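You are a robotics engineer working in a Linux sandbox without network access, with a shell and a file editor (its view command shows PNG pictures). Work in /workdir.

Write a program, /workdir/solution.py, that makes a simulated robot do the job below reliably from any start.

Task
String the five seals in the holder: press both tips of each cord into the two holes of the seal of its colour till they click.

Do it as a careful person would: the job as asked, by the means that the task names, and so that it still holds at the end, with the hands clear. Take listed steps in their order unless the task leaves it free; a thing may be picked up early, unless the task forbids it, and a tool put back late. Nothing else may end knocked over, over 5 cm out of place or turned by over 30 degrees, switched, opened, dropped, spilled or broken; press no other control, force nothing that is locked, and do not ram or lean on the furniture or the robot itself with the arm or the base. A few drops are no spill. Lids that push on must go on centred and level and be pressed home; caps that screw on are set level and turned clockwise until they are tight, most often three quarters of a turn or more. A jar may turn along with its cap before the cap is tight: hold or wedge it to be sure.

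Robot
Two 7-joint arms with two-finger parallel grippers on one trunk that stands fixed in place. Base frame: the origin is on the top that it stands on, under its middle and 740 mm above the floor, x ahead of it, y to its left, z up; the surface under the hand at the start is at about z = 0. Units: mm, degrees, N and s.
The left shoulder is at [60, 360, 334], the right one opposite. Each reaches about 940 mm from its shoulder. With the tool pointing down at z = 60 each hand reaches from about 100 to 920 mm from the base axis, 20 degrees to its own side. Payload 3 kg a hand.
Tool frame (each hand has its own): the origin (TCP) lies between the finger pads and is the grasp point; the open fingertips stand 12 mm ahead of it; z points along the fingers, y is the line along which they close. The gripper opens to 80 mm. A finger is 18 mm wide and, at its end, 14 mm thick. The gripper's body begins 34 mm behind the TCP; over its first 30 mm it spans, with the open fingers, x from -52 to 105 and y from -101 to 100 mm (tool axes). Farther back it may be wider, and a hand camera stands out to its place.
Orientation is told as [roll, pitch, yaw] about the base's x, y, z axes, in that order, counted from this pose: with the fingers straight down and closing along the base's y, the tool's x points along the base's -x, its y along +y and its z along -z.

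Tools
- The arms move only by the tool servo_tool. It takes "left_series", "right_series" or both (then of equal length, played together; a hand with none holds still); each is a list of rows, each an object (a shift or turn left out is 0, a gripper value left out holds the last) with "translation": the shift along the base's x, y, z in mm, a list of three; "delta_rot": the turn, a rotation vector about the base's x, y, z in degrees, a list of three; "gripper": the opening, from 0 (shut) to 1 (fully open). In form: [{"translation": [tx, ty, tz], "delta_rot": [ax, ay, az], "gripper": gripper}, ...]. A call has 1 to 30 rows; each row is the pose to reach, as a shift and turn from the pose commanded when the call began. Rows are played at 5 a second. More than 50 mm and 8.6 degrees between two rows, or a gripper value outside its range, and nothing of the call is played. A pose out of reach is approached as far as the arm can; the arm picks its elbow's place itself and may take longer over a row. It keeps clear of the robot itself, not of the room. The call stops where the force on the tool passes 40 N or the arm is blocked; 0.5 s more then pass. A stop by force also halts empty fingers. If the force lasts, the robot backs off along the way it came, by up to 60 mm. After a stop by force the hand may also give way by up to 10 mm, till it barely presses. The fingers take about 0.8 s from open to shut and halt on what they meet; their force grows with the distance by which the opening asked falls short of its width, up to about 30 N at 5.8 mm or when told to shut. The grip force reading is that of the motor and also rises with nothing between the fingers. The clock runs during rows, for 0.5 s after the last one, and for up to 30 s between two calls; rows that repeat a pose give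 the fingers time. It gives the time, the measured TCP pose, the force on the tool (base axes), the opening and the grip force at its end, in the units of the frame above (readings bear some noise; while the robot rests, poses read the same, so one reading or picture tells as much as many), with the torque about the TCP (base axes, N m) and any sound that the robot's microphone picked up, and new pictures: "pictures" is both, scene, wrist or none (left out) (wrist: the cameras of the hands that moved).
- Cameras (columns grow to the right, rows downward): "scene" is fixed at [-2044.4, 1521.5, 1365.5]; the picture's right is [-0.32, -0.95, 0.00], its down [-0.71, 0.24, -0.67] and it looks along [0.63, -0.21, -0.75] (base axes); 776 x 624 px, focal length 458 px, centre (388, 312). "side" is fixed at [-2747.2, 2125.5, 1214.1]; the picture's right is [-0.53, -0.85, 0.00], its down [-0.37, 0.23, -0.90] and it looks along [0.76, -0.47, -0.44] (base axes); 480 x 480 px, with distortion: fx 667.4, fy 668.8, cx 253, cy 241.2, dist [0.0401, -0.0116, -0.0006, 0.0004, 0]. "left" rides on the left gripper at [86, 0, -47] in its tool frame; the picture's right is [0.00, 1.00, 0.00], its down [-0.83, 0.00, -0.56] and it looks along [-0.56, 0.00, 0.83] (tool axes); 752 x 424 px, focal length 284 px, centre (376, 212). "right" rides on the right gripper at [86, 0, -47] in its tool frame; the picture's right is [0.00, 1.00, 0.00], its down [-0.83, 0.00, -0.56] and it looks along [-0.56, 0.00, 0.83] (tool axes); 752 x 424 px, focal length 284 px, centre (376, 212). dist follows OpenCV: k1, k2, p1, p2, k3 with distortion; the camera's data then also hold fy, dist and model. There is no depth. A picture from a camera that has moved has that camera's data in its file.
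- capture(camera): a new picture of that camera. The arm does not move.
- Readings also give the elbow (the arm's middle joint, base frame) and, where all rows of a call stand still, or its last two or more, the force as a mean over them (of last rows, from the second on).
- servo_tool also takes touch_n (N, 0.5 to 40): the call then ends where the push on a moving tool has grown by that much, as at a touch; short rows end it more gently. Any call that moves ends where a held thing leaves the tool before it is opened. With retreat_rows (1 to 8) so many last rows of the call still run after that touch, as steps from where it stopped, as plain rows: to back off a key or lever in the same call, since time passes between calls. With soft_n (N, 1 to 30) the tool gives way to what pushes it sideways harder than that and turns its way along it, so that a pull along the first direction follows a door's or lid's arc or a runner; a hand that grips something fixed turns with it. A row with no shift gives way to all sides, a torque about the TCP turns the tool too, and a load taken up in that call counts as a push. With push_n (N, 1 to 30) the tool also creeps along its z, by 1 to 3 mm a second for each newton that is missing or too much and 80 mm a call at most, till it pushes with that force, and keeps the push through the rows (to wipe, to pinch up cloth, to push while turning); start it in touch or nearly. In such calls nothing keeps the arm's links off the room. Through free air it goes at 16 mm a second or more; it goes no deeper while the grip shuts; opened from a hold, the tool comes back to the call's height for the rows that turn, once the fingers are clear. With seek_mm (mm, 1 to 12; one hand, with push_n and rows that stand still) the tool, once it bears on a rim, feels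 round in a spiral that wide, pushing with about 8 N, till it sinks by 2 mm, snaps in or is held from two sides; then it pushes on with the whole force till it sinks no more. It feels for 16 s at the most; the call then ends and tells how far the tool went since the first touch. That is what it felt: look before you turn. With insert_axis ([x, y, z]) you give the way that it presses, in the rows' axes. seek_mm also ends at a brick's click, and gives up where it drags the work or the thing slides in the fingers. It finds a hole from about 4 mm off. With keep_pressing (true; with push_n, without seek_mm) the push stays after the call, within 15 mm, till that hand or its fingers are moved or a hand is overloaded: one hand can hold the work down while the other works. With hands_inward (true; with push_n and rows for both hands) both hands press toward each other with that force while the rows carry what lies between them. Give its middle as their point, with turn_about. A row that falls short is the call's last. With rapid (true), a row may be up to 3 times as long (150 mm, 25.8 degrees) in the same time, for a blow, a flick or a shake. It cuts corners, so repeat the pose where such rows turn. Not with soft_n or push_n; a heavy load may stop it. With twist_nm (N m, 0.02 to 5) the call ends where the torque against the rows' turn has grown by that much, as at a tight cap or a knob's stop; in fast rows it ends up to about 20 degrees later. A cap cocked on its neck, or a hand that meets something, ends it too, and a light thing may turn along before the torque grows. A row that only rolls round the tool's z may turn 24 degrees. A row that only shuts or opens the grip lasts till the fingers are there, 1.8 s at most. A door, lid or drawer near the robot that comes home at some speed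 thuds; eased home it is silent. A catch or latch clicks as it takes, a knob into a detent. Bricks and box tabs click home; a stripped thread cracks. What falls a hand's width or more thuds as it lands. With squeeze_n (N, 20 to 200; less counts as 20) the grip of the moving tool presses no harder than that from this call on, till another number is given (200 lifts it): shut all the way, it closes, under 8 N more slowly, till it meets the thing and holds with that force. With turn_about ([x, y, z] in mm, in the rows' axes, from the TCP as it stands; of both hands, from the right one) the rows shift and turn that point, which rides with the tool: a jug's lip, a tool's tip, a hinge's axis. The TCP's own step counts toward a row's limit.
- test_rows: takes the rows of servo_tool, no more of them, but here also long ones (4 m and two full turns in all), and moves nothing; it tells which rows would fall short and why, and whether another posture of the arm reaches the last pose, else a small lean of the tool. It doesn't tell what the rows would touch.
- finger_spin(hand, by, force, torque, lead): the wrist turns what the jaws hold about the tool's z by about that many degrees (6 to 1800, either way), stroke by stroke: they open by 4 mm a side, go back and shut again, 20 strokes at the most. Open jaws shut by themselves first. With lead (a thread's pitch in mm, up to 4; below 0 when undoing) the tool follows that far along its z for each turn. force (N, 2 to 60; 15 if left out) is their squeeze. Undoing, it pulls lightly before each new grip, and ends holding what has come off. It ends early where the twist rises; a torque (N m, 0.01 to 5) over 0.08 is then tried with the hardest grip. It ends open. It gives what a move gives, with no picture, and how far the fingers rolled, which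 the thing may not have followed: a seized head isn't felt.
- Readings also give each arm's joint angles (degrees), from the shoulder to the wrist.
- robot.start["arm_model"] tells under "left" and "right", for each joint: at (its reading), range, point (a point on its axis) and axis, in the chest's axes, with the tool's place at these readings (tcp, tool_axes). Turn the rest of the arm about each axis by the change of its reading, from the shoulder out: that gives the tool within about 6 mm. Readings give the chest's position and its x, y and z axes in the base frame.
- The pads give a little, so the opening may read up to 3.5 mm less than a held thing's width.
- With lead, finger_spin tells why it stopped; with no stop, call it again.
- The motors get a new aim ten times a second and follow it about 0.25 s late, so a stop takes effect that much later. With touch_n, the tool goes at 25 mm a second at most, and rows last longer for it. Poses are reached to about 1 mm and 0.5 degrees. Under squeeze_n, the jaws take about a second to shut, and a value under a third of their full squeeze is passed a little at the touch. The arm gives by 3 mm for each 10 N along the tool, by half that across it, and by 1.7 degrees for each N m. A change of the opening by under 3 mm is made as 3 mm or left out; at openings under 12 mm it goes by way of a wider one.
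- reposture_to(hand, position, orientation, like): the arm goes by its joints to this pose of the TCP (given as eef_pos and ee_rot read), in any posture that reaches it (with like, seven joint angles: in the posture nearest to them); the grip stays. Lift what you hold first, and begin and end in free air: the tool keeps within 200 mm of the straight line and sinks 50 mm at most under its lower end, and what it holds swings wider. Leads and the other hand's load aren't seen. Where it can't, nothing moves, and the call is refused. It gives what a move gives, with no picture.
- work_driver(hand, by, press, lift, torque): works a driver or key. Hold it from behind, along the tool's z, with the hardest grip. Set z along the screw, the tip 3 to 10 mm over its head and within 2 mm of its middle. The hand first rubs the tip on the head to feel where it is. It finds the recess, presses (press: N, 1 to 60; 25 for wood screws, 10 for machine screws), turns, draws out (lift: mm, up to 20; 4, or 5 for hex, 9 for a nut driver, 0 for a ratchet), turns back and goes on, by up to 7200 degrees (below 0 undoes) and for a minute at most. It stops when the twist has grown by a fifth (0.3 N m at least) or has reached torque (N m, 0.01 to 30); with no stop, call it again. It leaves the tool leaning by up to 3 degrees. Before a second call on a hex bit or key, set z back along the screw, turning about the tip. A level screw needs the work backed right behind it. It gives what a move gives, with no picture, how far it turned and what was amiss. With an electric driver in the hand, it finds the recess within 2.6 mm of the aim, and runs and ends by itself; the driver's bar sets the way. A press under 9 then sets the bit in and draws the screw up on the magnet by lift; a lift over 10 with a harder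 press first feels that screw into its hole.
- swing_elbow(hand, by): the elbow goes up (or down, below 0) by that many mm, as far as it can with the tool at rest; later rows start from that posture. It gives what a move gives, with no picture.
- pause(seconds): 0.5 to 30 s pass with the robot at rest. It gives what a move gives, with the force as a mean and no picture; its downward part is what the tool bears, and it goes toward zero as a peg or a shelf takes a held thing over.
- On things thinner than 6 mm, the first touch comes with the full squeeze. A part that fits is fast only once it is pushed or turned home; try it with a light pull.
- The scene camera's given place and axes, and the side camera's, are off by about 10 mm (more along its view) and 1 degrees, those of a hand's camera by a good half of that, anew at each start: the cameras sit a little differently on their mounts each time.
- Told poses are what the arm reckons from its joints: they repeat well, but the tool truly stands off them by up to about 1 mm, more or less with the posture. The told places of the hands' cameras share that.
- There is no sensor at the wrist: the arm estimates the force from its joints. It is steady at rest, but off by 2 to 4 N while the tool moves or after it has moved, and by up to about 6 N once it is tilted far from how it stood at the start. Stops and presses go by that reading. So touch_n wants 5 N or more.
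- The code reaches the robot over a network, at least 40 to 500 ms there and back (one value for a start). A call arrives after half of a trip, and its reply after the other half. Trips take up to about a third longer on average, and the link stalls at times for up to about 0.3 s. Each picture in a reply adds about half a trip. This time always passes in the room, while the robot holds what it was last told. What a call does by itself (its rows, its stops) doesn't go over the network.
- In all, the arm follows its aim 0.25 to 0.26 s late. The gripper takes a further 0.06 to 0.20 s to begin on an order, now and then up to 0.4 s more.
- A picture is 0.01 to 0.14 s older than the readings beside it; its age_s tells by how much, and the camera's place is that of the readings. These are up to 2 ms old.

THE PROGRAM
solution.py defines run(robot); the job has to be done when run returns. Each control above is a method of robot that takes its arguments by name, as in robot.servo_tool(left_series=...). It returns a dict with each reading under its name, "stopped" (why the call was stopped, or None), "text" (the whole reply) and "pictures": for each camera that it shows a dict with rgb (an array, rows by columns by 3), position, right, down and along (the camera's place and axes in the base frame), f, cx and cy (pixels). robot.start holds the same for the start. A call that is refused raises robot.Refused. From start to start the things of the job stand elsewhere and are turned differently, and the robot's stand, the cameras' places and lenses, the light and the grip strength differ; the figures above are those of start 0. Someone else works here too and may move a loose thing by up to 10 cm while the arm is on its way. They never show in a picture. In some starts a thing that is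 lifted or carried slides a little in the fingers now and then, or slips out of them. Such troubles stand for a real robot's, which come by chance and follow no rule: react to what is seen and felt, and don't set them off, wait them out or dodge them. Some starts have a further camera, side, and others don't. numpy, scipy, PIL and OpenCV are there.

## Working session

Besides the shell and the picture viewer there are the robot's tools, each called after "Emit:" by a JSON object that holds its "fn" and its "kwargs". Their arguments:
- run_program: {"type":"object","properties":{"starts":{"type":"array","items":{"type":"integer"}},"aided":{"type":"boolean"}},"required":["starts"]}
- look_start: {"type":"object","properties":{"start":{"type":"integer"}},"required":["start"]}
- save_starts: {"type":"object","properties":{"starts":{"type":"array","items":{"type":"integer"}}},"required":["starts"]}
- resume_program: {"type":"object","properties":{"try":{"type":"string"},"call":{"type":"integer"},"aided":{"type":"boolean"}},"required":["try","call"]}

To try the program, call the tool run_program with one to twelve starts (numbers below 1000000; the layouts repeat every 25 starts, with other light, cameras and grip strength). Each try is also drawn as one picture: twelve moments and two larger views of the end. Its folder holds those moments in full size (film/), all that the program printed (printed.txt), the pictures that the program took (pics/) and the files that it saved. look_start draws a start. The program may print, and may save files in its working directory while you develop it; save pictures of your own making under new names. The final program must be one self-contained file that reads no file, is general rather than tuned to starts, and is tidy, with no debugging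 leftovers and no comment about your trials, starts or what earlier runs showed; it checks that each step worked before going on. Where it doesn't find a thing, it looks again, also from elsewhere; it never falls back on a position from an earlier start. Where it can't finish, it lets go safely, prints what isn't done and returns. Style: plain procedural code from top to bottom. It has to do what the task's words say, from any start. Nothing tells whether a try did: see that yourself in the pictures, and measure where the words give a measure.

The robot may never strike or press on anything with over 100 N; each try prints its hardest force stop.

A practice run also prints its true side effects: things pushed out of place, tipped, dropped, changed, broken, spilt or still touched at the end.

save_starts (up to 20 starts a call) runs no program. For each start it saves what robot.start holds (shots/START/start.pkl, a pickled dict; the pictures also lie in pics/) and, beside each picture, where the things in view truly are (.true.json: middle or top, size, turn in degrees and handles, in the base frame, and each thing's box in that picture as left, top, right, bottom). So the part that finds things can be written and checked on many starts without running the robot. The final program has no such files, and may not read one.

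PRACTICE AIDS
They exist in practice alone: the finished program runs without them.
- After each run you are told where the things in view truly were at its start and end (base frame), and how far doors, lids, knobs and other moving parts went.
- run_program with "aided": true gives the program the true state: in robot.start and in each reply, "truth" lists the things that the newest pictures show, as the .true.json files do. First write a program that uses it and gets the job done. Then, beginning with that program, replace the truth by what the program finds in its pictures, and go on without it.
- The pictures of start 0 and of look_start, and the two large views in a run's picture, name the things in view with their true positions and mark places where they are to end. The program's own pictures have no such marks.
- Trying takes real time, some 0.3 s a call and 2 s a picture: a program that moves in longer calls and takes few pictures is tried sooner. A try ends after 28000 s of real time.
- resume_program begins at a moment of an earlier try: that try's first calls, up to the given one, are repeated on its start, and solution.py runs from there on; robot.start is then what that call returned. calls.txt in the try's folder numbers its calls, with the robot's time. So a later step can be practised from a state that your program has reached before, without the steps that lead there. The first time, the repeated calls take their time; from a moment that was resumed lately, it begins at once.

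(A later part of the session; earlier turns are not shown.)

```bash
cd /workdir && cat src/45_tips.py src/50_survey.py
```

```text
# ---------------------------------------------------------------- the chart

def chart_points(foot, azimuth, across, up):
    """Places on the chart's board; foot and azimuth may be stacks."""
    back, side = heading(azimuth)[..., None, :], heading(azimuth + 90)[..., None, :]
    slope = np.sin(np.radians(CHART_LEAN)) * back + np.cos(np.radians(CHART_LEAN)) * UP
    return foot[..., None, :] + np.asarray(across)[:, None] * side + np.asarray(up)[:, None] * slope


def find_chart(shots, front):
    """The middle of the chart's lower edge and the way that it leans, from its bright outline, or None."""
    n, half = 14, CHART_WIDTH / 2
    rim = np.array([(a, 0, 0, 1) for a in np.linspace(8 - half, half - 8, 2 * n)]
                   + [(s * half, u, -s, 0) for s in (1, -1) for u in np.linspace(10, 130, n)])
    lights = [in_sight(shot) * (9 + np.log(np.maximum(cv2.GaussianBlur(shot.rgb.min(2), (0, 0), 1), 1))) for shot in shots]

    def contrast(guess, reach):
        total = 0
        for shot, light in zip(shots, lights):
            inside, outside = (sampled(shot, light, chart_points(guess * [1, 1, 0], guess[:, 2], *(rim[:, :2] + r * rim[:, 2:]).T))
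                               for r in (reach, -reach))
            total += np.where(np.minimum(inside, outside) > 8.9, np.clip(inside - outside, -0.3, 0.3), 0).mean(1)
        return total / len(shots)

    guess = np.mgrid[front:500:7, -300:301:8, -40:41:3].reshape(3, -1).T.astype(float)
    score = np.concatenate([contrast(part, 6) for part in np.array_split(guess, 12)])
    guess = guess[score.argmax()] + np.mgrid[-8:9:2, -10:11:2, -4:5].reshape(3, -1).T
    score = contrast(guess, 3)
    best = guess[score.argmax()]
    return (best * [1, 1, 0], best[2]) if score.max() > 0.08 else None


# ---------------------------------------------------------------- cords and tips

def inks(rgb, ground):
    """How much of each cord's colour, and of brass, the pixels hold; ground is the brightness around them."""
    light = rgb.mean(-1)
    chroma = (rgb - light[..., None]) / (3 * light[..., None] + 0.3)
    hues = np.float32([TINTS[colour] for colour in COLOURS[:4]]) - np.float32(1 / 3)
    amount = chroma @ np.float32(unit(hues)).T
    nearest = amount.argmax(-1)
    ink = {colour: np.clip(1.7 * amount[..., k] / np.linalg.norm(hues[k]) - 0.25, 0, 1) * (nearest == k)
           for k, colour in enumerate(COLOURS[:4])}
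    ink['brass'] = np.clip(amount[..., 1] / 0.09 - 0.25, 0, 1) * (nearest == 1)
    ink['white'] = np.clip((light / (ground + 0.05) - 1.15) / 0.55, 0, 1) * np.clip(2.5 - amount.max(-1) / 0.03, 0, 1)
    return ink


def hidden_by(shot, solids, mask):
    """Clears the pixels of a mask that some boxes cover."""
    signs = np.mgrid[-1:2:2, -1:2:2, -1:2:2].reshape(3, -1).T
    eye, view = camera_of(shot)
    for centre, axes, half, _ in solids:
        corners = centre + (signs * half) @ axes.T
        if ((corners - eye) @ view[:, 2]).min() > 5:
            cv2.fillConvexPoly(mask, cv2.convexHull(np.int32(np.round(pixels_of(shot, corners)))), 0)
    return mask


def ink_maps(shot, grid, screens):
    """The inks on a level grid with a step of 1 mm, leaving out what lies behind the fingers or some boxes."""
    rgb = sampled(shot, shot.rgb, grid)
    seen = sampled(shot, np.float32(hidden_by(shot, screens, in_sight(shot))), grid) > 0.99
    light = np.where(seen, rgb.mean(2), 1)
    ground = cv2.medianBlur(np.uint8(np.clip(100 * light, 0, 255)), 31) / np.float32(100)
    return {name: np.float32(ink * seen) for name, ink in inks(rgb, ground).items()}


def tips_on(ink, grid, colour):
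    """The tips of one colour on a map of inks, the likeliest first."""
    marks = [(t, s, 1 / 15, 0) for t in (-9, -6, -3, 0, 3) for s in (-2.5, 0, 2.5)]
    marks += [(t, k * s, -1 / 10, 0) for t, s in ((-17, 6), (-12, 6.5), (-6, 7.5), (1, 7.5), (8.5, 4.5), (13, 4.5)) for k in (1, -1)]
    marks += [(t, 0, 0, 0.7 / 3) for t in (8, 10, 12)] + [(-15, 0, 0.15, 0)]
    marks += [(t, s, 0, -0.15) for t, s in ((18, 0), (20, 0), (17, 3.5), (17, -3.5), (10, 5), (10, -5))]
    along, across, of_colour, of_brass = np.float32(marks).T
    trials = np.mgrid[-5:9, -1:2, 0:360:10].reshape(3, -1).T
    ahead, aside = heading(trials[:, 2])[:, None, :2], heading(trials[:, 2] + 90)[:, None, :2]
    spots = np.float32((trials[:, :1] + along)[..., None] * ahead + (trials[:, 1:2] + across)[..., None] * aside)
    tips = []
    for cell in peaks(cv2.GaussianBlur(ink[colour], (0, 0), 2.8), 0.5, 3)[:40]:
        rows, columns = spots[..., 0] + np.float32(cell[0]), spots[..., 1] + np.float32(cell[1])
        score = (cv2.remap(ink[colour], columns, rows, cv2.INTER_LINEAR) @ of_colour
                 + cv2.remap(ink['brass'], columns, rows, cv2.INTER_LINEAR) @ of_brass)
        t, s, azimuth = trials[score.argmax()]
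        centre = grid[tuple(cell)] + t * heading(azimuth) + s * heading(azimuth + 90)
        tips.append(SimpleNamespace(colour=colour, centre=centre, way=heading(azimuth), score=score.max()))
    kept = []
    for tip in sorted(tips, key=lambda tip: -tip.score):
        if tip.score > 0.7 and all(np.linalg.norm(barrel_of(tip) - barrel_of(other)) > 7 for other in kept):
            kept.append(tip)
    return kept


def barrel_of(tip):
    return tip.centre - 3 * tip.way


def outline_gap(shot, pixels, centre, way, profile):
    """How far pixels lie outside the picture of a round, convex part of a tip."""
    fan = heading(np.arange(0, 360, 15.0))[:, :2]
    side = unit(np.cross(way, [0.01, 0.02, 1]))
    ring = fan @ [side, np.cross(way, side)]
    outline = pixels_of(shot, np.concatenate([centre + t * way + r * ring for t, r in profile]))
    ahead = unit(outline[-len(fan):].mean(0) - outline[:len(fan)].mean(0))
    normals = (fan @ [ahead, ahead[::-1] * [-1, 1]]).T
    return (pixels @ normals - (outline @ normals).max(0)).max(1)


def patch_round(shot, centre, way, profile):
    """The visible pixels within the picture of a round body, with their inks."""
    rows, columns = np.nonzero(in_sight(shot))
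    pixels = np.stack([columns, rows], 1)
    pixels = pixels[np.abs(pixels - pixels_of(shot, centre)).max(1) < 100]
    pixels = pixels[outline_gap(shot, pixels, centre, way, profile) < 0]
    if len(pixels) < 100:
        raise Setback('the tip is out of sight')
    rgb = shot.rgb[pixels[:, 1], pixels[:, 0]]
    return SimpleNamespace(shot=shot, pixels=pixels, ink=inks(rgb, np.percentile(rgb.mean(1), 40)))


def covered_by(patch, centre, way):
    """How far a tip's barrel and its pin would cover each pixel of a patch."""
    barrel, pin = (0.5 - 0.5 * np.tanh(outline_gap(patch.shot, patch.pixels, centre, way, profile))
                   for profile in (BARREL_PROFILE, PIN_PROFILE))
    return barrel, pin * (1 - barrel)


def mismatch(patch, colour, centre, way):
    barrel, pin = covered_by(patch, centre, way)
    if colour == 'gold':
        return barrel + 0.7 * pin - patch.ink['gold']
    return np.concatenate([barrel - patch.ink[colour], 0.7 * (pin - patch.ink['brass'])])


def direction(azimuth, pitch):
    return np.cos(np.radians(pitch)) * heading(azimuth) + np.sin(np.radians(pitch)) * UP


def fit_tip(shots, tip):
    """Refines the place and direction of a tip till its outline fits some shots."""
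    x = np.append(tip.centre, [azimuth_of(tip.way), 0])
    for _ in range(2):
        patches = [patch_round(shot, x[:3], direction(*x[3:]), [(-13, 7), (-9, 9), (8, 9), (19, 5)]) for shot in shots]

        def misfit(x):
            return np.concatenate([mismatch(patch, tip.colour, x[:3], direction(*x[3:])) for patch in patches] + [x[4:] / 20])

        x = least_squares(misfit, x, x_scale=[1, 1, 1, 5, 5], loss='soft_l1', f_scale=0.4, max_nfev=20).x
    return SimpleNamespace(colour=tip.colour, centre=x[:3], way=direction(*x[3:]))


def lowest_of(centre, way):
    """The height of the lowest point of a tip."""
    return centre[2] + min(t * way[2] - r * np.hypot(*way[:2]) for t, r in BARREL_PROFILE + PIN_PROFILE)


def crossing(a, b, through_a, through_b):
    """Where two lines of sight come nearest each other, and how near."""
    u, v = unit(through_a - a), unit(through_b - b)
    s, t = np.linalg.lstsq(np.stack([u, -v], 1), b - a, rcond=None)[0]
    return (a + s * u + b + t * v) / 2, np.linalg.norm(a + s * u - b - t * v)


# ---------------------------------------------------------------- finding the things

def look_from(job, hand, target, azimuth, lean, distance):
    """A shot of a target from about the given side, or None where the arm cannot get there."""
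    for less_lean, farther in ((0, 0), (8, 20), (16, 50)):
        place, axes = view_pose(target, azimuth, lean - less_lean, distance + farther)
        q = best_posture(hand, place, axes, surroundings(job, hand), job.now[hand + '_opening'], joints(job, hand))
        if q is not None:
            try:
                travel(job, hand, q)
                return look(job, hand)
            except Setback as setback:
                log('view failed', setback)  #D
                continue
    return None


def park(job, hand):
    if np.linalg.norm(pose(job, hand)[0] - tool_pose(hand, PARKED)[0]) > 20:
        travel(job, hand, PARKED)


def take_turn(job, hand):
    """The arms work one at a time, as the room between them is small."""
    park(job, OTHER[hand])
    job.hand = hand


def place_holder(job):
    """Sets the holder's line and solids from the seals found so far."""
    middles = np.array(sorted((holes.mean(0) for holes in job.holes.values()), key=lambda middle: middle[1]))
    job.along = unit((middles[-1] - middles[0]) * [1, 1, 0])
    job.back = np.cross(job.along, UP)
    job.holder = (middles[0] + middles[-1]) / 2 * [1, 1, 0]
    job.frame = np.stack([job.back, job.along, UP], 1)
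    unknown = max(2 * SEAL_PITCH - np.linalg.norm(middles[-1] - middles[0]) / 2, 0)
    length = HOLDER_HALF[1] + unknown
    pockets = [middles[0] + k * SEAL_PITCH * job.along for k in range(-4, 5)]
    job.things['holder'] = [box(job.holder + HOLDER_HALF[2] * UP, [HOLDER_HALF[0], length, HOLDER_HALF[2]], job.frame)]
    job.things['seals'] = [box(pocket - 12 * UP, [SEAL_HALF[0] + 1.5, SEAL_HALF[1] + 1.5, 12], job.frame)
                           for pocket in pockets if abs((pocket - job.holder) @ job.along) < length]


def calibrate(job, hand):
    """Looks at the seals from several sides to learn where they are and how this hand's camera sits."""
    take_turn(job, hand)
    set_fingers(job, hand, NARROW)
    shots, sightings, target = [], [], np.append(MAP_MIDDLE, 0)
    for azimuth, lean, distance, beyond in CALIBRATION_VIEWS:
        shot = look_from(job, hand, target + [beyond, 0, 0], -SIDE[hand] * azimuth, lean, distance)
        seen = seals_in(shot, target, (50 if shots else 140, 380)) if shot else {}
        if len(seen) >= 2:
            shots.append(shot)
            sightings.append(seen)
            target = np.median([holes.mean(0) for holes in sightings[0].values()], 0) * [1, 0.5, 0.5]
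        if len(shots) >= 4:
            holes, error = fit_mount(shots, sightings)
            log('mount', hand, job.mount[hand], np.sort(error)[[len(error) // 2, -1]], [len(s) for s in sightings])  #D
            if np.percentile(error, 80) < 1.5:
                job.holes.update(holes)
                place_holder(job)
                return shots
    raise Setback('the seals were not found')


def place_chart(job, shots):
    chart = find_chart(shots, job.holder[0] + HOLDER_HALF[0])
    log('chart', chart)  #D
    if chart:
        job.things['chart'] = chart_solids(chart[0] - 4 * heading(chart[1]), chart[1], CHART_WIDTH / 2 + 8)
        job.board = job.things['chart'][:1]


def screens(job):
    """Boxes round the bright or coloured things that could be mistaken for cords."""
    feet = [box(shoulder(hand) * [1, 1, 0] + [-40, 0, 15], [112, 92, 15]) for hand in HANDS]
    standing = [box(job.holes[colour][k] + 10 * UP, [5, 5, 11]) for colour in job.holes for k in job.filled[colour]]
    return job.things['seals'] + job.board + feet + standing


def tips_in(job, shot, colours, grid):
    ink = ink_maps(shot, grid, screens(job))
    return {colour: tips_on(ink, grid, colour) for colour in colours}, ink


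def survey(job, colours):
    """Maps the cords and their loose tips from above, and from more sides while a tip of some colours is missing."""
    job.tips = {colour: [] for colour in COLOURS}
    for number, (ahead, aside, azimuth, lean, distance) in enumerate(SURVEY_VIEWS):
        target = np.array([job.holder[0] + ahead, aside, 0])
        shot = look_from(job, job.hand, target, -SIDE[job.hand] * azimuth, lean, distance)
        if shot is None:
            continue
        found, ink = tips_in(job, shot, COLOURS, job.grid)
        if number == 0 or job.ink is None:
            job.ink = ink
        for colour, holes in seals_in(shot, job.holder, (40, 380)).items():
            job.holes.setdefault(colour, holes)
        for colour, tips in job.tips.items():
            for tip in found[colour]:
                is_new = all(np.linalg.norm(tip.centre - known.centre) > 7 + 12 * number for known in tips)
                if tip.score > 1.15 and is_new and len(tips) + len(job.filled[colour]) < 2:
                    tips.append(tip)
        if all(len(job.tips[colour]) + len(job.filled[colour]) == 2 for colour in colours):
            break
    log('survey', number, {c: [(*t.centre[:2].round().tolist(), round(azimuth_of(t.way))) for t in job.tips[c]] for c in colours})  #D


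def locate_tip(job, shots, tip):
    """Measures a tip in two near shots."""
    grid = level_grid(tip.centre, (70, 70), tip.centre[2], 1)
    first, second = (tips_in(job, shot, [tip.colour], grid)[0][tip.colour] for shot in shots)
    eyes = [camera_of(shot)[0] for shot in shots]
    pairs = []
    for a in first:
        for b in second:
            centre, miss = crossing(*eyes, a.centre, b.centre)
            if miss < 5 and -8 < centre[2] < 70 and a.way @ b.way > 0.3 and a.score + b.score > 2:
                pairs.append(SimpleNamespace(colour=tip.colour, centre=centre, way=unit(a.way + b.way)))
    if not pairs:
        raise Setback(f'the {tip.colour} tip is not where it was seen')
    found = fit_tip(shots, min(pairs, key=lambda pair: np.linalg.norm(pair.centre - tip.centre)))
    log('fit', found.centre, round(azimuth_of(found.way)), round(np.degrees(np.arcsin(found.way[2]))), truth(job, found))  #D
    if abs(found.way[2] + 0.02) < 0.09:
        found.way = unit(found.way * [1, 1, 0])
    above_bench = lowest_of(found.centre, found.way)
    if above_bench < 2.5:
        sight = found.centre - (eyes[0] + eyes[1]) / 2
        found.centre = found.centre - sight * above_bench / sight[2]
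    return found


def check_held(job, hand, shot, held):
    """Finds the pin of a held tip in a shot, and follows it where it has slid in the fingers."""
    if job.now[hand + '_opening'] < BARREL_RADIUS:
        raise Setback(f'the {held.colour} tip slipped out of the fingers')
    centre, way = shot.place + shot.axes @ held.centre, shot.axes @ held.way
    patch = patch_round(shot, centre, way, [(-2, 7), (25, 7)])
    slides = np.array([t * held.way + [0, s, 0] for t in np.arange(-7, 7.1, 0.5) for s in np.arange(-2, 2.1, 0.5)])
    errors = [(mismatch(patch, held.colour, centre + shot.axes @ slide, way) ** 2).sum() for slide in slides]
    slide = slides[np.argmin(errors + 3 * np.linalg.norm(slides, axis=1))]
    pin = covered_by(patch, centre + shot.axes @ slide, way)[1]
    brass = pin @ patch.ink['brass'] / max(pin.sum(), 1)
    log('held', round(slide @ held.way, 1), slide[1], 'brass %.2f' % brass, truth(job, SimpleNamespace(colour=held.colour, centre=centre + shot.axes @ slide)))  #D
    if brass < 0.3:
        raise Setback(f'the {held.colour} tip sits badly in the fingers')
    held.centre = held.centre + slide


def refresh_holes(job, shot, colour):
    """Follows a seal, which has play in its pocket, by those of its holes that a shot shows."""
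    holes = job.holes[colour]
    shifts = [spot - holes[k] for spot in holes_in(shot, holes.mean(0), (14, 26)) for k in (0, 1)
              if k not in job.filled[colour] and np.linalg.norm(spot - holes[k]) < 5]
    log('holes', holes.mean(0), [s[:2] for s in shifts], truth(job, colour))  #D
    if shifts:
        job.holes[colour] = holes + np.mean(shifts[:2], 0) * [1, 1, 0]
```

```bash
cd /workdir && cat src/60_plan.py src/70_act.py src/80_run.py dev/wrap.py dev/build.sh
```

```text
# ---------------------------------------------------------------- planning a step

def finger_points(place, axes, opening):
    outline = [(0, 12), (7, 12), (14, 12), (0, 4), (7, 4), (15, 4), (0, -5), (8, -5), (16, -5), (10, -14), (26, -16)]
    points = [(x, side * (opening / 2 + y), z) for x in (-9, -4.5, 0, 4.5, 9) for side in (1, -1) for y, z in outline]
    return place + np.array(points) @ axes.T


def fingers_fit(job, place, axes, opening):
    solids = [solid for solids in job.things.values() for solid in solids] + mast_solids()
    return distance_to(solids, finger_points(place, axes, opening)).min() > 1.5


def ink_under(job, middle, azimuth, along, across, weights):
    """The area of cord in a rectangle of the bench, with a weight for each colour."""
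    points = middle + along[:, None, None] * heading(azimuth) + across[None, :, None] * heading(azimuth + 90)
    cells = np.float32(points - job.grid[0, 0])
    return sum(weight * cv2.remap(job.ink[colour], cells[..., 1], cells[..., 0], cv2.INTER_LINEAR).sum()
               for colour, weight in weights.items())


def grip_pose(tip, grip):
    """The tool pose that puts the fingers' lowest edge under the point of a tip that a grip is at."""
    axes = leaning(azimuth_of(tip.way) + grip.flip + grip.skew, grip.lean)
    edge = tip.centre + grip.at * tip.way - (BARREL_RADIUS + 1.5) * UP
    edge[2] = max(edge[2], lowest_of(tip.centre, tip.way) + 2 if edge[2] > 20 else 0.4)
    return edge - axes @ [-9 * np.sign(grip.lean), 0, 12], axes


def in_hand(tip, place, axes):
    """A tip's place and direction in the tool's axes, once the fingers have shut on it."""
    return SimpleNamespace(colour=tip.colour, centre=(tip.centre - place) @ axes * [1, 0, 1], way=unit(tip.way @ axes * [1, 0, 1]))


def grip_clutter(job, tip, grip):
    """How much the cords and tips that lie near a tip are in the way of a grip."""
    place, axes = grip_pose(tip, grip)
    opening = WIDE if grip.skew else NARROW
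    beside = np.arange(7 + abs(grip.skew) / 5, opening / 2 + 15)
    along = np.arange(-5.0, 6) if grip.lean > 30 else np.arange(-9.0, 10)
    cords = ink_under(job, tip.centre + grip.at * tip.way, azimuth_of(tip.way) + grip.skew, along,
                      np.append(beside, -beside), dict.fromkeys(COLOURS, 1))
    others = [rod(other.centre - 10 * other.way, other.centre + 11 * other.way, BARREL_RADIUS)
              for tips in job.tips.values() for other in tips
              if other.colour != tip.colour or np.linalg.norm(other.centre - tip.centre) > 7]
    return cords / len(along) + 12 * (distance_to(others, finger_points(place, axes, opening)).min() < 1)


def plan_grip(job, hand, tip, grip, least_gap=4.0):
    place, axes = grip_pose(tip, grip)
    opening = WIDE if grip.skew else NARROW
    plan = fingers_fit(job, place, axes, opening) and reach(job, hand, place, axes, opening, PICK_LIFT, least_gap)
    if not plan:
        return None
    plan.tip, plan.grip = tip, grip
    return plan


def press_options(job, hand, held, hole):
    """The ways to press a held tip into a hole.  The fingers point at the other hole's tip, or at its place."""
    holes = job.holes[held.colour]
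    second = bool(job.filled[held.colour])
    camera_side = 1 if second == (hole == 1) else -1
    lean = -np.degrees(np.arctan2(held.way[0], held.way[2]))
    for swing in (40, 48, 56, 33, 63):
        axes = leaning(azimuth_of(-job.back) - camera_side * swing, lean)
        place = holes[hole] - axes @ (held.centre + TIP_END * held.way) - PIN_DEPTH * UP
        lift = 65 * UP - 18 * axes[:, 1] * np.sign(axes[:, 1] @ job.back)
        plan = reach(job, hand, place, axes, NARROW, lift)
        if plan:
            beside = holes.mean(0) + camera_side * SEAL_PITCH * job.along
            crowded = any(job.filled[colour] and np.linalg.norm(pair.mean(0) - beside) < 30 for colour, pair in job.holes.items())
            plan.merit -= abs(swing - 44) / 4 + crowded * swing / 3
            plan.hole = hole
            yield plan


def leaves_room(job, held, hole):
    """Whether the other hole of a seal can still be reached once this one is filled."""
    job.filled[held.colour].append(hole)
    reachable = any(next(press_options(job, hand, held, 1 - hole), None) for hand in HANDS)
    job.filled[held.colour].pop()
    return reachable


def plan_press(job, hand, held):
    filled = job.filled[held.colour]
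    holes = [1 - filled[0]] if filled else [hole for hole in (0, 1) if leaves_room(job, held, hole)]
    return max((plan for hole in holes for plan in press_options(job, hand, held, hole)), key=lambda plan: plan.merit, default=None)


def pressing_hands(job, colour):
    """The hands that can press the next tip of a colour home, the better one first."""
    tip = SimpleNamespace(colour=colour, centre=BARREL_RADIUS * UP, way=heading(0))
    held = in_hand(tip, *grip_pose(tip, PRESS_GRIP))
    plans = [plan for plan in (plan_press(job, hand, held) for hand in HANDS) if plan]
    return [plan.hand for plan in sorted(plans, key=lambda plan: -plan.merit - 8 * (plan.hand == job.hand))]


def plan_stringing(job, tip, hands, most_clutter):
    """A grip from which a tip can go straight into its seal, or None."""
    if abs(tip.way[2]) > 0.4 or grip_clutter(job, tip, PRESS_GRIP) > most_clutter:
        return None
    return next((plan for plan in (plan_grip(job, hand, tip, PRESS_GRIP) for hand in hands) if plan), None)


def span_to_seal(job, tip):
    return np.linalg.norm((tip.centre + TIP_TAIL * tip.way - job.holes[tip.colour].mean(0))[:2])


def resting_spots(job, colour, hands, mate):
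    """Free places before a seal where a tip of its colour can lie to be taken for pressing, the best first."""
    weights = {other: 0.4 if other == colour else 1 for other in COLOURS}
    seal = job.holes[colour].mean(0) * [1, 1, 0]
    spots = []
    for ahead, aside, turn in np.mgrid[-165:-124:13, -110:111:10, -50:51:25].reshape(3, -1).T:
        azimuth = azimuth_of(-job.back) + turn
        spot = SimpleNamespace(colour=colour, centre=seal + job.frame @ [ahead, aside, BARREL_RADIUS], way=heading(azimuth))
        if span_to_seal(job, spot) < SLACK_SPAN - 10 and (mate is None or 40 < np.linalg.norm(spot.centre - mate.centre) < 130):
            cords = ink_under(job, spot.centre, azimuth, np.arange(-20.0, 17), np.arange(-25.0, 26), weights)
            tried = sum(np.linalg.norm(spot.centre - earlier) < 25 for earlier in job.laid[colour])
            spot.cost = cords / 25 + abs(ahead + 145) / 25 + abs(aside) / 80 + abs(turn) / 40 + 2 * tried
            spots.append(spot)
    for spot in sorted(spots, key=lambda spot: spot.cost):
        turned_spots = [SimpleNamespace(colour=colour, centre=spot.centre, way=rot([0, 0, a]) @ spot.way) for a in (-10, 10)]
        if any(all(plan_grip(job, hand, tip, PRESS_GRIP, 6) for tip in turned_spots) for hand in hands):
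            yield spot


def plan_laying(job, hand, held, grip, spot):
    """How to lay a held tip on a spot, coming in pin first so that the cord trails behind it."""
    axes = leaning(azimuth_of(spot.way) + grip.flip, grip.lean)
    place = spot.centre - axes @ held.centre
    lowest = min(finger_points(place, axes, NARROW)[:, 2].min() - 0.6, lowest_of(spot.centre, axes @ held.way))
    for behind in (35, 0):
        plan = reach(job, hand, place - lowest * UP, axes, NARROW, PICK_LIFT - behind * spot.way)
        if plan:
            plan.spot = spot
            return plan
    return None


def plan_moving(job, tips, spots, hands):
    """The best grip to carry one of some tips to one of some spots, or None."""
    options = [(grip_clutter(job, tip, grip) + abs(grip.skew) / 8 + abs(grip.lean) / 30 + 3 * (hand != job.hand)
                + 4 * sum(np.linalg.norm(tip.centre - earlier) < 12 for earlier in job.missed)
                + job.dice.uniform(0, 1 + 2 * job.setbacks[tip.colour]), hand, tip, grip)
               for tip in tips for grip in CARRY_GRIPS for hand in hands]
    best = None
    for cost, hand, tip, grip in sorted(options, key=lambda option: option[0]):
        if best and cost > best.cost:
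            break
        plan = plan_grip(job, hand, tip, grip)
        if plan:
            held = in_hand(tip, plan.place, plan.axes)
            laying = next((way for way in (plan_laying(job, hand, held, grip, spot) for spot in spots) if way), None)
            if laying:
                plan.cost = (cost + laying.spot.cost - spots[0].cost + max(35 - plan.merit, 0) / 5
                             + np.abs(laying.hover - plan.hover).max() / 100)
                if not best or plan.cost < best.cost:
                    best = plan
    return best


def plan_step(job, colour):
    """What to do next with a cord: press a tip home, or first lay one where that can be done."""
    tips = job.tips[colour]
    if not tips or colour not in job.holes:
        return None
    hands = pressing_hands(job, colour)
    moves = len(job.laid[colour])
    direct = [plan_stringing(job, tip, hands, 1.5 + 1.5 * moves) for tip in tips]
    ready = [tip for tip, plan in zip(tips, direct) if plan and span_to_seal(job, tip) < SLACK_SPAN]
    for tip, plan in zip(tips, direct):
        mate = next((other for other in ready if other is not tip), None)
        if plan and (mate or len(tips) == 1 or moves >= 3):
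            return SimpleNamespace(pick=plan, spots=None, mate=mate, cost=0)
    mate = ready[0] if ready else None
    spots = list(islice(resting_spots(job, colour, hands, mate), 14))
    plan = plan_moving(job, [tip for tip in tips if tip is not mate], spots, HANDS)
    if plan:
        return SimpleNamespace(pick=plan, spots=spots, mate=mate, cost=plan.cost + spots[0].cost + spots[-1].cost)
    plan = next((plan for plan in direct if plan), None)
    return plan and SimpleNamespace(pick=plan, spots=None, mate=None, cost=10)


# ---------------------------------------------------------------- handling a tip

def side_step(job, plan):
    """A posture beside a plan's hover, for a second look at the tip."""
    solids = surroundings(job, plan.hand)
    across = plan.axes[:, 1]
    best, best_merit = None, 0
    for shift, worth in ((50 * across, 12), (35 * across, 6), (45 * np.cross(UP, across), 0)):
        for side in (1, -1):
            for rise in (5, 35):
                q = shifted(plan.hand, plan.hover[None], side * shift + rise * UP)
                gap = min(clearances(plan.hand, q, solids, plan.opening).min(), 2 * joint_room(q).min(), 16)
                if gap > 6 and gap + worth - rise / 10 > best_merit:
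                    best, best_merit = q[0], gap + worth - rise / 10
    if best is None:
        raise Setback('there is no room to look at the tip')
    return best


def pick_up(job, step):
    """Measures a tip from near by, grips it and lifts it; job.held then tells how it sits in the fingers."""
    plan = step.pick
    hand = plan.hand
    take_turn(job, hand)
    if abs(job.now[hand + '_opening'] - plan.opening) > 3:
        set_fingers(job, hand, plan.opening)
    travel(job, hand, side_step(job, plan))
    shots = [look(job, hand)]
    glide_freely(job, hand, plan.place + plan.lift, plan.axes)
    shots.append(look(job, hand))
    tip = locate_tip(job, shots, plan.tip)
    plan.tip.centre, plan.tip.way = tip.centre, tip.way
    closer = plan_grip(job, hand, tip, plan.grip, 2) or (step.spots and plan_moving(job, [tip], step.spots, [hand]))
    if not closer:
        raise Setback(f'the {tip.colour} tip cannot be taken as it lies')
    if np.linalg.norm(closer.place - plan.place) > 10 or np.linalg.norm(rotvec(closer.axes @ plan.axes.T)) > 12:
        set_fingers(job, hand, closer.opening)
        travel(job, hand, closer.hover)
    glide_freely(job, hand, closer.place + 12 * UP, closer.axes)
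    glide(job, hand, closer.place, closer.axes, stride=2, touch_n=10)
    low = pose(job, hand)[0] - closer.place
    if low[2] > 2.5 or np.linalg.norm(low) > 4:
        raise Setback('the fingers did not get down beside the tip')
    if low[2] > 0.4:
        glide(job, hand, closer.place, stride=0.5, touch_n=8)
    set_fingers(job, hand, 0)
    log('gripped', low, pose(job, hand)[0] - closer.place, job.now[hand + '_opening'], job.now[hand + '_wrist_force'])  #D
    if not BARREL_RADIUS < job.now[hand + '_opening'] < 2 * BARREL_RADIUS + 3:
        raise Setback(f'the fingers missed the {tip.colour} tip')
    job.held = in_hand(tip, *pose(job, hand))
    job.held.grip = closer.grip
    glide_freely(job, hand, closer.place + closer.lift)
    if job.now[hand + '_opening'] < BARREL_RADIUS:
        raise Setback(f'the {tip.colour} tip slipped out of the fingers')


def carry(job, goal, mate):
    """Carries the held tip low and before the holder, without pulling at the cord's other end."""
    filled = job.filled[job.held.colour]
    anchor = job.holes[job.held.colour][filled[0]] + 20 * UP if filled else mate and mate.centre + TIP_TAIL * mate.way

    def fence(place):
        span = 0 * place[:, 0] if anchor is None else np.linalg.norm(place - anchor, axis=1)
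        return np.stack([50 - place[:, 2], place[:, 2] - 190, (place - job.holder) @ job.back + 25, span - CORD_LENGTH + 40], 1)

    travel(job, job.hand, goal, fence, stride=70)
    if job.now[job.hand + '_opening'] < BARREL_RADIUS:
        raise Setback(f'the {job.held.colour} tip slipped out of the fingers')


def lift_off_holder(job, goal):
    """Lifts a cord that lies over the holder straight up till it hangs free, and brings it to the front."""
    hand = job.hand
    start = pose(job, hand)[0]
    end, axes = tool_pose(hand, goal)
    height = CORD_LENGTH + SEAL_TOP + 60
    aside = -np.sign(end[1]) * 120 * job.along
    for top, facing in ((start, pose(job, hand)[1]), (end + aside + 20 * job.back, axes)):
        top = np.append(top[:2], height)
        q = best_posture(hand, top, facing, surroundings(job, hand), NARROW, joints(job, hand))
        if q is None:
            q = best_posture(hand, top, FINGERS_DOWN, surroundings(job, hand), NARROW, joints(job, hand))
        if q is None:
            raise Setback('the cord cannot be lifted off the holder')
        line = [rod(pose(job, hand)[0], top, 20)]
        travel(job, hand, q, lambda place: distance_to(line, place)[:, None], stride=25)


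def lies_over_holder(job, tip):
    over = ink_under(job, job.holder, azimuth_of(job.back), np.arange(-20.0, 40), np.arange(-210.0, 210), {tip.colour: 1})
    return (tip.centre - job.holder) @ job.back > -HOLDER_HALF[0] or (tip.colour != 'white' and over > 80)


def lay_down(job, spots, mate, draped=False):
    hand, held = job.hand, job.held
    plan = next((way for way in (plan_laying(job, hand, held, held.grip, spot) for spot in spots) if way), None)
    if not plan:
        raise Setback(f'there is no place to lay the {held.colour} tip')
    log('lay', plan.spot.centre, round(azimuth_of(plan.spot.way)), round(plan.spot.cost, 1), draped)  #D
    job.laid[held.colour].append(plan.spot.centre)
    if draped:
        lift_off_holder(job, plan.hover)
    carry(job, plan.hover, mate)
    glide_freely(job, hand, plan.place + 0.2 * plan.lift, plan.axes)
    glide(job, hand, plan.place, stride=2, touch_n=7)
    set_fingers(job, hand, NARROW)
    job.held = None
    glide(job, hand, pose(job, hand)[0] + 14 * UP)
    glide_freely(job, hand, plan.place + plan.lift)


def push(job, place, force):
    """Moves the tool down toward a place till it meets a force; tells whether a click was heard."""
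    reply = glide(job, job.hand, place, stride=0.8, touch_n=force)
    log('push', force, pose(job, job.hand)[0] - place, reply['stopped'] and 'stop', reply.get('heard'), job.now[job.hand + '_wrist_force'])  #D
    return has_clicked(reply)


def has_clicked(reply):
    return any(sound in str(reply.get('heard')) for sound in ('snap', 'click'))


def press_home(job, mate):
    """Presses the held tip into its seal till it clicks, and lets go of it."""
    hand, held = job.hand, job.held
    check_held(job, hand, look(job, hand), held)
    plan = plan_press(job, hand, held)
    if not plan:
        raise Setback(f'the {held.colour} seal is out of reach')
    log('press', plan.hole, round(azimuth_of(plan.axes[:, 0])), round(plan.merit))  #D
    carry(job, plan.hover, mate)
    shot = look(job, hand)
    check_held(job, hand, shot, held)
    refresh_holes(job, shot, held.colour)
    hole = job.holes[held.colour][plan.hole]
    mouth = hole - plan.axes @ (held.centre + TIP_END * held.way)
    glide_freely(job, hand, mouth + 25 * UP, plan.axes)
    glide_freely(job, hand, mouth + 3 * UP, plan.axes, stride=6)
    look(job, hand)  #D
    log('above', hole, truth(job, SimpleNamespace(colour=held.colour, centre=hole + 17.5 * UP)), truth(job, held.colour))  #D
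    clicked = push(job, mouth - (PIN_DEPTH + 4) * UP, 14)
    if not clicked and mouth[2] - pose(job, hand)[0][2] < 3:
        reply = play(job, hand, [{}, {}], push_n=20, seek_mm=5, insert_axis=[0, 0, -1])
        log('seek', pose(job, hand)[0] - mouth, reply['stopped'], reply.get('heard'))  #D
        clicked = has_clicked(reply)
    if not clicked and mouth[2] - pose(job, hand)[0][2] >= 3:
        clicked = push(job, np.append(pose(job, hand)[0][:2], mouth[2] - PIN_DEPTH - 10), 32)
    if not clicked:
        glide(job, hand, pose(job, hand)[0] + 30 * UP, stride=5)
        glide(job, hand, plan.place + plan.lift)
        raise Setback(f'the {held.colour} tip did not click')
    set_fingers(job, hand, NARROW)
    job.held = None
    job.filled[held.colour].append(plan.hole)
    job.things['standing tips'].append(rod(hole, hole + 17 * UP, BARREL_RADIUS + 0.5))
    glide(job, hand, pose(job, hand)[0] - 12 * plan.axes[:, 2] + 14 * UP, stride=6)
    glide_freely(job, hand, plan.place + plan.lift)


def recover(job):
    """Lays down what the hand still holds, opens it and takes it off the bench."""
    hand = job.hand
    if job.held and job.now[hand + '_opening'] > CORD_RADIUS:
        colour = job.held.colour
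        try:
            lay_down(job, islice(resting_spots(job, colour, HANDS, None), 20), None)
        except Setback:
            glide(job, hand, pose(job, hand)[0] - 15 * UP, stride=3, touch_n=6)
    job.held = None
    if job.now[hand + '_opening'] < NARROW - 3:
        set_fingers(job, hand, NARROW)
    place = pose(job, hand)[0]
    if place[2] < 50:
        glide(job, hand, np.append(place[:2], 58))


# ---------------------------------------------------------------- the job

def new_job(robot):
    """What is known at the start: till they are seen, the holder and the chart may stand anywhere along the bench."""
    things = {'holder': [box([280, 0, 0], [60, 300, SEAL_TOP + 4])], 'seals': [], 'standing tips': [],
              'chart': chart_solids(np.array([310.0, 0, 0]), 0, 420) + [box([540, 0, 0], [100, 420, 182])]}
    return SimpleNamespace(robot=robot, now=dict(robot.start), hand=None, held=None, things=things, board=[],
                           mount={hand: np.zeros(6) for hand in HANDS}, holes={}, tips={}, ink=None, missed=[],
                           grid=level_grid(MAP_MIDDLE, MAP_HALF, BARREL_RADIUS, 1), dice=np.random.default_rng(0),
                           filled={colour: [] for colour in COLOURS}, laid={colour: [] for colour in COLOURS},
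                           setbacks=dict.fromkeys(COLOURS, 0))


def choose_step(job, colours, current):
    """Stays with the cord in hand as long as that goes well; else takes the one that is easiest to do."""
    step = plan_step(job, current) if current in colours else None
    if step:
        return step
    steps = [step for step in (plan_step(job, colour) for colour in colours if colour != current) if step]
    log('choices', [(step.pick.tip.colour, round(step.cost, 1)) for step in steps])  #D
    return min(steps, key=lambda step: step.cost + 3 * job.setbacks[step.pick.tip.colour], default=None)


def string_seals(job):
    current = None
    for _ in range(MOST_STEPS):
        colours = [colour for colour in COLOURS if len(job.filled[colour]) < 2 and job.setbacks[colour] < MOST_SETBACKS]
        if not colours:
            return
        survey(job, colours)
        step = choose_step(job, colours, current)
        if not step:
            raise Setback('no loose tip can be taken')
        current = step.pick.tip.colour
        log('STEP', current, 'move' if step.spots else 'press', step.pick.hand, step.pick.tip.centre, tuple(vars(step.pick.grip).values()), round(grip_clutter(job, step.pick.tip, step.pick.grip), 1))  #D
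        try:
            pick_up(job, step)
            if step.spots:
                lay_down(job, step.spots, step.mate, not job.filled[current] and lies_over_holder(job, step.pick.tip))
            else:
                press_home(job, step.mate)
        except Setback as setback:
            print(f'Trying again: {setback}.')
            job.setbacks[current] += 1
            job.missed.append(step.pick.tip.centre)
            recover(job)
            if job.setbacks[current] % 3 == 0:
                current = None


def run(robot):
    job = new_job(robot)
    try:
        for hand in reversed(HANDS):
            shots = calibrate(job, hand)
        place_chart(job, shots[::2])
        string_seals(job)
    except Setback as setback:
        print(f'Giving up: {setback}.')
    look_from(job, job.hand, job.holder + [-30, 0, 30], 180, 20, 230)  #D
    for hand in HANDS:
        try:
            park(job, hand)
        except Setback as setback:
            print(f'The {hand} arm stays where it is: {setback}.')
    undone = [f'{colour} ({2 - len(job.filled[colour])} of 2 tips)' for colour in COLOURS if len(job.filled[colour]) < 2]
    print('Not strung: ' + ', '.join(undone) if undone else 'All five seals are strung.')


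# ---- practice only
import pickle as _pk, time as _time, builtins as _b
np.set_printoptions(precision=1, suppress=True, linewidth=250, legacy='1.25')
_S = SimpleNamespace(job=None, n=0, truth=[], f=None, calls=0)
def log(*a):
    if _S.f is None: _S.f = open('log.txt', 'w')
    _b.print('%4d c%d' % (_S.job.now['time_s'], _S.calls), *a, file=_S.f, flush=True)
def print(*a):
    _b.print(*a); log('PRINT', *a)
def truth(job, x):
    if isinstance(x, str):
        return [t['centre'] for t in _S.truth if t['name'] == x + ' seal']
    T = [t for t in _S.truth if t['name'] == x.colour + ' cord tip']
    if not T: return ''
    t = min(T, key=lambda t: np.linalg.norm(t['centre'] - x.centre))
    return 'T-me %s yaw %s tilt %s' % (t['centre'] - x.centre, t.get('yaw'), t.get('tilt'))
class _R:
    def __init__(s, r): s.r = r; s.start = r.start; s.Refused = r.Refused
    def __getattr__(s, name):
        def call(**k):
            try: out = getattr(s.r, name)(**k)
            except s.Refused as e:
                log('REFUSED', name, str(e)[:150], np.array(k.get('like', []))); raise
            s_ = out.get('stopped'); _S.calls += 1
            if 'truth' in out: _S.truth = out['truth']
            if s_ and 'touch_n' not in k: log('STOPPED', name, s_)
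            for key in out:
                if 'out of reach' in key: log('SHORT', str(out[key])[:150])
            if out.get('heard') and 'touch_n' not in k: log('HEARD', out['heard'])
            return out
        return call
_new_job, _look, _survey = new_job, look, survey
def new_job(robot):
    _S.job = _new_job(_R(robot)); return _S.job
def look(job, hand):
    shot = _look(job, hand)
    _pk.dump(dict({k: v for k, v in vars(shot).items() if k != 'rgb'}, truth=_S.truth, hand=hand), open('shot%03d.pkl' % _S.calls, 'wb'))
    return shot
def _save(job, name):
    d = {k: v for k, v in vars(job).items() if k not in ('robot', 'grid', 'ink')}
    d['now'] = {k: v for k, v in job.now.items() if k not in ('pictures', 'text', 'arm_model')}
    _pk.dump(d, open(name + '%03d.pkl' % _S.calls, 'wb'))
def survey(job, colours):
    _save(job, 'job')
    return _survey(job, colours)
#!/bin/bash
cd /workdir
if [ "$1" = final ]; then cat src/*.py | grep -v '#D$' > solution.py; else cat src/*.py dev/wrap.py $@ > solution.py; fi
python3 -m py_compile solution.py && wc -l solution.py
```

Emit:
{"fn": "run_program", "kwargs": {"starts": [109,110,114], "aided": true}}

```text
start 109: the program ran to its end; ended at 1761 s after 1198 calls; force stops 1, the hardest at 42 N; side effects: seal gold tipped; seal blue tipped; picture: runs/012_start109/film.png
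truly, at the start (base frame, mm): seal chart middle [489.0, -19.0, 89.0], turned -86.0 degrees; box of seals middle [516.0, 600.0, 50.0], turned -85.0 degrees; green cord cone middle [556.0, -470.0, 84.0], turned -90.0 degrees; white seal middle [271.0, -130.0, 31.0], turned -90.0 degrees; green seal middle [271.0, -50.0, 31.0], turned -90.0 degrees
truly, at the end (base frame, mm): red cord middle [148.0, 104.0, 4.0]; red cord tip middle [105.0, 219.0, 4.0], turned 56.0 degrees; red cord tip middle [184.0, 31.0, 4.0], turned 166.0 degrees; gold cord middle [142.0, 127.0, 3.0]; gold cord tip middle [130.0, 85.0, 5.0], turned 94.0 degrees; gold cord tip middle [103.0, 120.0, 4.0], turned 79.0 degrees; blue cord middle [193.0, -4.0, 4.0]; blue cord tip middle [142.0, -24.0, 5.0], turned -91.0 degrees; blue cord tip middle [129.0, 21.0, 4.0], turned -144.0 degrees; green cord middle [165.0, -32.0, 5.0]; green cord tip middle [142.0, -109.0, 4.0], turned 107.0 degrees; green cord tip middle [129.0, 3.0, 4.0], turned -139.0 degrees; white cord middle [157.0, -107.0, 3.0]; white cord tip middle [105.0, -136.0, 4.0], turned 68.0 degrees; white cord tip middle [204.0, -52.0, 4.0], turned -162.0 degrees; green cord cone middle [556.0, -470.0, 84.0], turned -90.0 degrees
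here is no clear way to the next posture.
Trying again: there is no clear way to the next posture.
Trying again: there is no clear way to the next posture.
Trying again: the fingers did not get down beside the tip.
Trying again: there is no clear way to the next posture.
Trying again: the arm found no way to its next posture.
Trying again: the arm found no way to its next posture.
Trying again: the arm found no way to its next posture.
Trying again: the arm found no way to its next posture.
Trying again: the arm found no way to its next posture.
Trying again: there is no clear way to the next posture.
Trying again: the arm found no way to its next posture.
Trying again: there is no clear way to the next posture.
Trying again: there is no clear way to the next posture.
Trying again: there is no clear way to the next posture.
Trying again: there is no clear way to the next posture.
Trying again: there is no clear way to the next posture.
Trying again: the arm found no way to its next posture.
Trying again: the arm found no way to its next posture.
Trying again: the arm found no way to its next posture.
Trying again: there is no clear way to the next posture.
Trying again: the gold tip is not where it was seen.
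Trying again: the gold tip did not click.
Trying again: the white tip sits badly in the fingers.
Trying again: the white tip sits badly in the fingers.
Trying again: the white tip sits badly in the fingers.
Trying again: the blue tip did not click.
Trying again: the blue tip is not where it was seen.
Trying again: the fingers did not get down beside the tip.
Trying again: the white tip is not where it was seen.
Trying again: the white tip is not where it was seen.
Trying again: the white tip is not where it was seen.
Trying again: the arm found no way to its next posture.
Trying again: there is no clear way to the next posture.
Trying again: there is no clear way to the next posture.
Trying again: the arm found no way to its next posture.
Trying again: the green tip did not click.
Trying again: the fingers did not get down beside the tip.
Trying again: the gold tip did not click.
Trying again: the gold tip did not click.
Trying again: the gold tip is not where it was seen.
Trying again: the fingers did not get down beside the tip.
Trying again: the arm found no way to its next posture.
Trying again: there is no clear way to the next posture.
Not strung: red (2 of 2 tips), gold (2 of 2 tips), blue (2 of 2 tips), green (2 of 2 tips), white (2 of 2 tips)

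start 110: the program ran to its end; ended at 2058 s after 1265 calls; force stops 0; side effects: none; picture: runs/012_start110/film.png
truly, at the start (base frame, mm): seal chart middle [459.0, -83.0, 89.0], turned -66.0 degrees; box of seals middle [516.0, 600.0, 50.0], turned -85.0 degrees; white seal middle [271.0, -130.0, 31.0], turned -90.0 degrees; green seal middle [271.0, -50.0, 31.0], turned -90.0 degrees; blue seal middle [271.0, 30.0, 31.0], turned -90.0 degrees; gold seal middle [271.0, 110.0, 31.0], turned -90.0 degrees
truly, at the end (base frame, mm): red cord middle [183.0, 201.0, 2.0]; red cord tip middle [132.0, 240.0, 4.0], turned 65.0 degrees; red cord tip middle [106.0, 209.0, 4.0], turned -116.0 degrees; gold cord middle [152.0, 78.0, 11.0]; gold cord tip middle [118.0, 40.0, 4.0], turned -161.0 degrees; blue cord tip middle [186.0, -83.0, 4.0], turned 2.0 degrees; green cord middle [180.0, -26.0, 2.0]; green cord tip middle [130.0, 48.0, 4.0], turned -110.0 degrees; green cord tip middle [119.0, -110.0, 4.0], turned 95.0 degrees; white cord middle [168.0, -142.0, 3.0]; white cord tip middle [105.0, -178.0, 4.0], turned 115.0 degrees; white cord tip middle [105.0, -141.0, 4.0], turned 95.0 degrees; green cord cone middle [556.0, -470.0, 84.0], turned -90.0 degrees; white cord cone middle [506.0, -590.0, 84.0], turned -90.0 degrees; box of seals middle [516.0, 600.0, 50.0], turned -85.0 degrees
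t posture.
Trying again: there is no clear way to the next posture.
Trying again: the arm found no way to its next posture.
Trying again: there is no clear way to the next posture.
Trying again: the hand fell short of its aim.
Trying again: there is no clear way to the next posture.
Trying again: there is no clear way to the next posture.
Trying again: there is no clear way to the next posture.
Trying again: there is no clear way to the next posture.
Trying again: there is no clear way to the next posture.
Trying again: there is no clear way to the next posture.
Trying again: there is no clear way to the next posture.
Trying again: there is no clear way to the next posture.
Trying again: there is no clear way to the next posture.
Trying again: there is no clear way to the next posture.
Trying again: there is no clear way to the next posture.
Trying again: there is no clear way to the next posture.
Trying again: there is no clear way to the next posture.
Trying again: the fingers did not get down beside the tip.
Trying again: there is no clear way to the next posture.
Trying again: there is no clear way to the next posture.
Trying again: there is no clear way to the next posture.
Trying again: there is no clear way to the next posture.
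Trying again: the white tip sits badly in the fingers.
Trying again: there is no clear way to the next posture.
Trying again: there is no clear way to the next posture.
Trying again: there is no clear way to the next posture.
Trying again: there is no clear way to the next posture.
Trying again: there is no clear way to the next posture.
Trying again: there is no clear way to the next posture.
Trying again: there is no clear way to the next posture.
Trying again: the white tip sits badly in the fingers.
Trying again: the white tip sits badly in the fingers.
Trying again: there is no clear way to the next posture.
Trying again: there is no clear way to the next posture.
Trying again: there is no clear way to the next posture.
Trying again: the arm found no way to its next posture.
Trying again: there is no clear way to the next posture.
Trying again: there is no clear way to the next posture.
Trying again: there is no clear way to the next posture.
Trying again: there is no clear way to the next posture.
Trying again: there is no clear way to the next posture.
Trying again: there is no clear way to the next posture.
Not strung: red (2 of 2 tips), gold (2 of 2 tips), blue (2 of 2 tips), green (2 of 2 tips), white (2 of 2 tips)

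start 114: the program ran to its end; ended at 117 s after 70 calls; force stops 0; side effects: none; picture: runs/012_start114/film.png
truly, at the start (base frame, mm): red cord middle [113.0, -181.0, 2.0]; gold cord middle [131.0, 181.0, 2.0]; blue cord middle [43.0, -219.0, 2.0]; green cord middle [120.0, 31.0, 2.0]; white cord middle [122.0, -66.0, 2.0]; seal chart middle [537.0, -70.0, 89.0], turned -92.0 degrees; gold seal middle [271.0, 10.0, 31.0], turned -90.0 degrees; blue seal middle [271.0, -70.0, 31.0], turned -90.0 degrees; red seal middle [271.0, 90.0, 31.0], turned -90.0 degrees; green seal middle [271.0, -150.0, 31.0], turned -90.0 degrees; white seal middle [271.0, -230.0, 31.0], turned -90.0 degrees; green cord cone middle [556.0, -570.0, 84.0], turned -90.0 degrees; white cord cone middle [506.0, -690.0, 84.0], turned -90.0 degrees
truly, at the end (base frame, mm): red cord middle [113.0, -181.0, 2.0]; red cord tip middle [178.0, -152.0, 4.0], turned -82.0 degrees; red cord tip middle [184.0, -191.0, 4.0], turned -82.0 degrees; gold cord middle [131.0, 181.0, 2.0]; gold cord tip middle [180.0, 130.0, 4.0], turned -121.0 degrees; blue cord middle [43.0, -219.0, 2.0]; blue cord tip middle [111.0, -192.0, 4.0], turned -87.0 degrees; blue cord tip middle [111.0, -234.0, 4.0], turned -87.0 degrees; green cord middle [134.0, -57.0, 3.0]; green cord tip middle [106.0, -128.0, 4.0], turned 90.0 degrees; green cord tip middle [189.0, 9.0, 4.0], turned -90.0 degrees; white cord middle [122.0, -66.0, 2.0]; white cord tip middle [188.0, -40.0, 4.0], turned -84.0 degrees; white cord tip middle [192.0, -79.0, 4.0], turned -84.0 degrees; green seal middle [271.0, -150.0, 31.0], turned -90.0 degrees; blue seal middle [271.0, -70.0, 31.0], turned -90.0 degrees
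Trying again: there is no clear way to the next posture.
Trying again: there is no clear way to the next posture.
Trying again: there is no clear way to the next posture.
Trying again: the arm found no way to its next posture.
Giving up: no loose tip can be taken.
The right arm stays where it is: there is no clear way to the next posture.
Not strung: red (2 of 2 tips), gold (2 of 2 tips), blue (2 of 2 tips), green (2 of 2 tips), white (2 of 2 tips)
```

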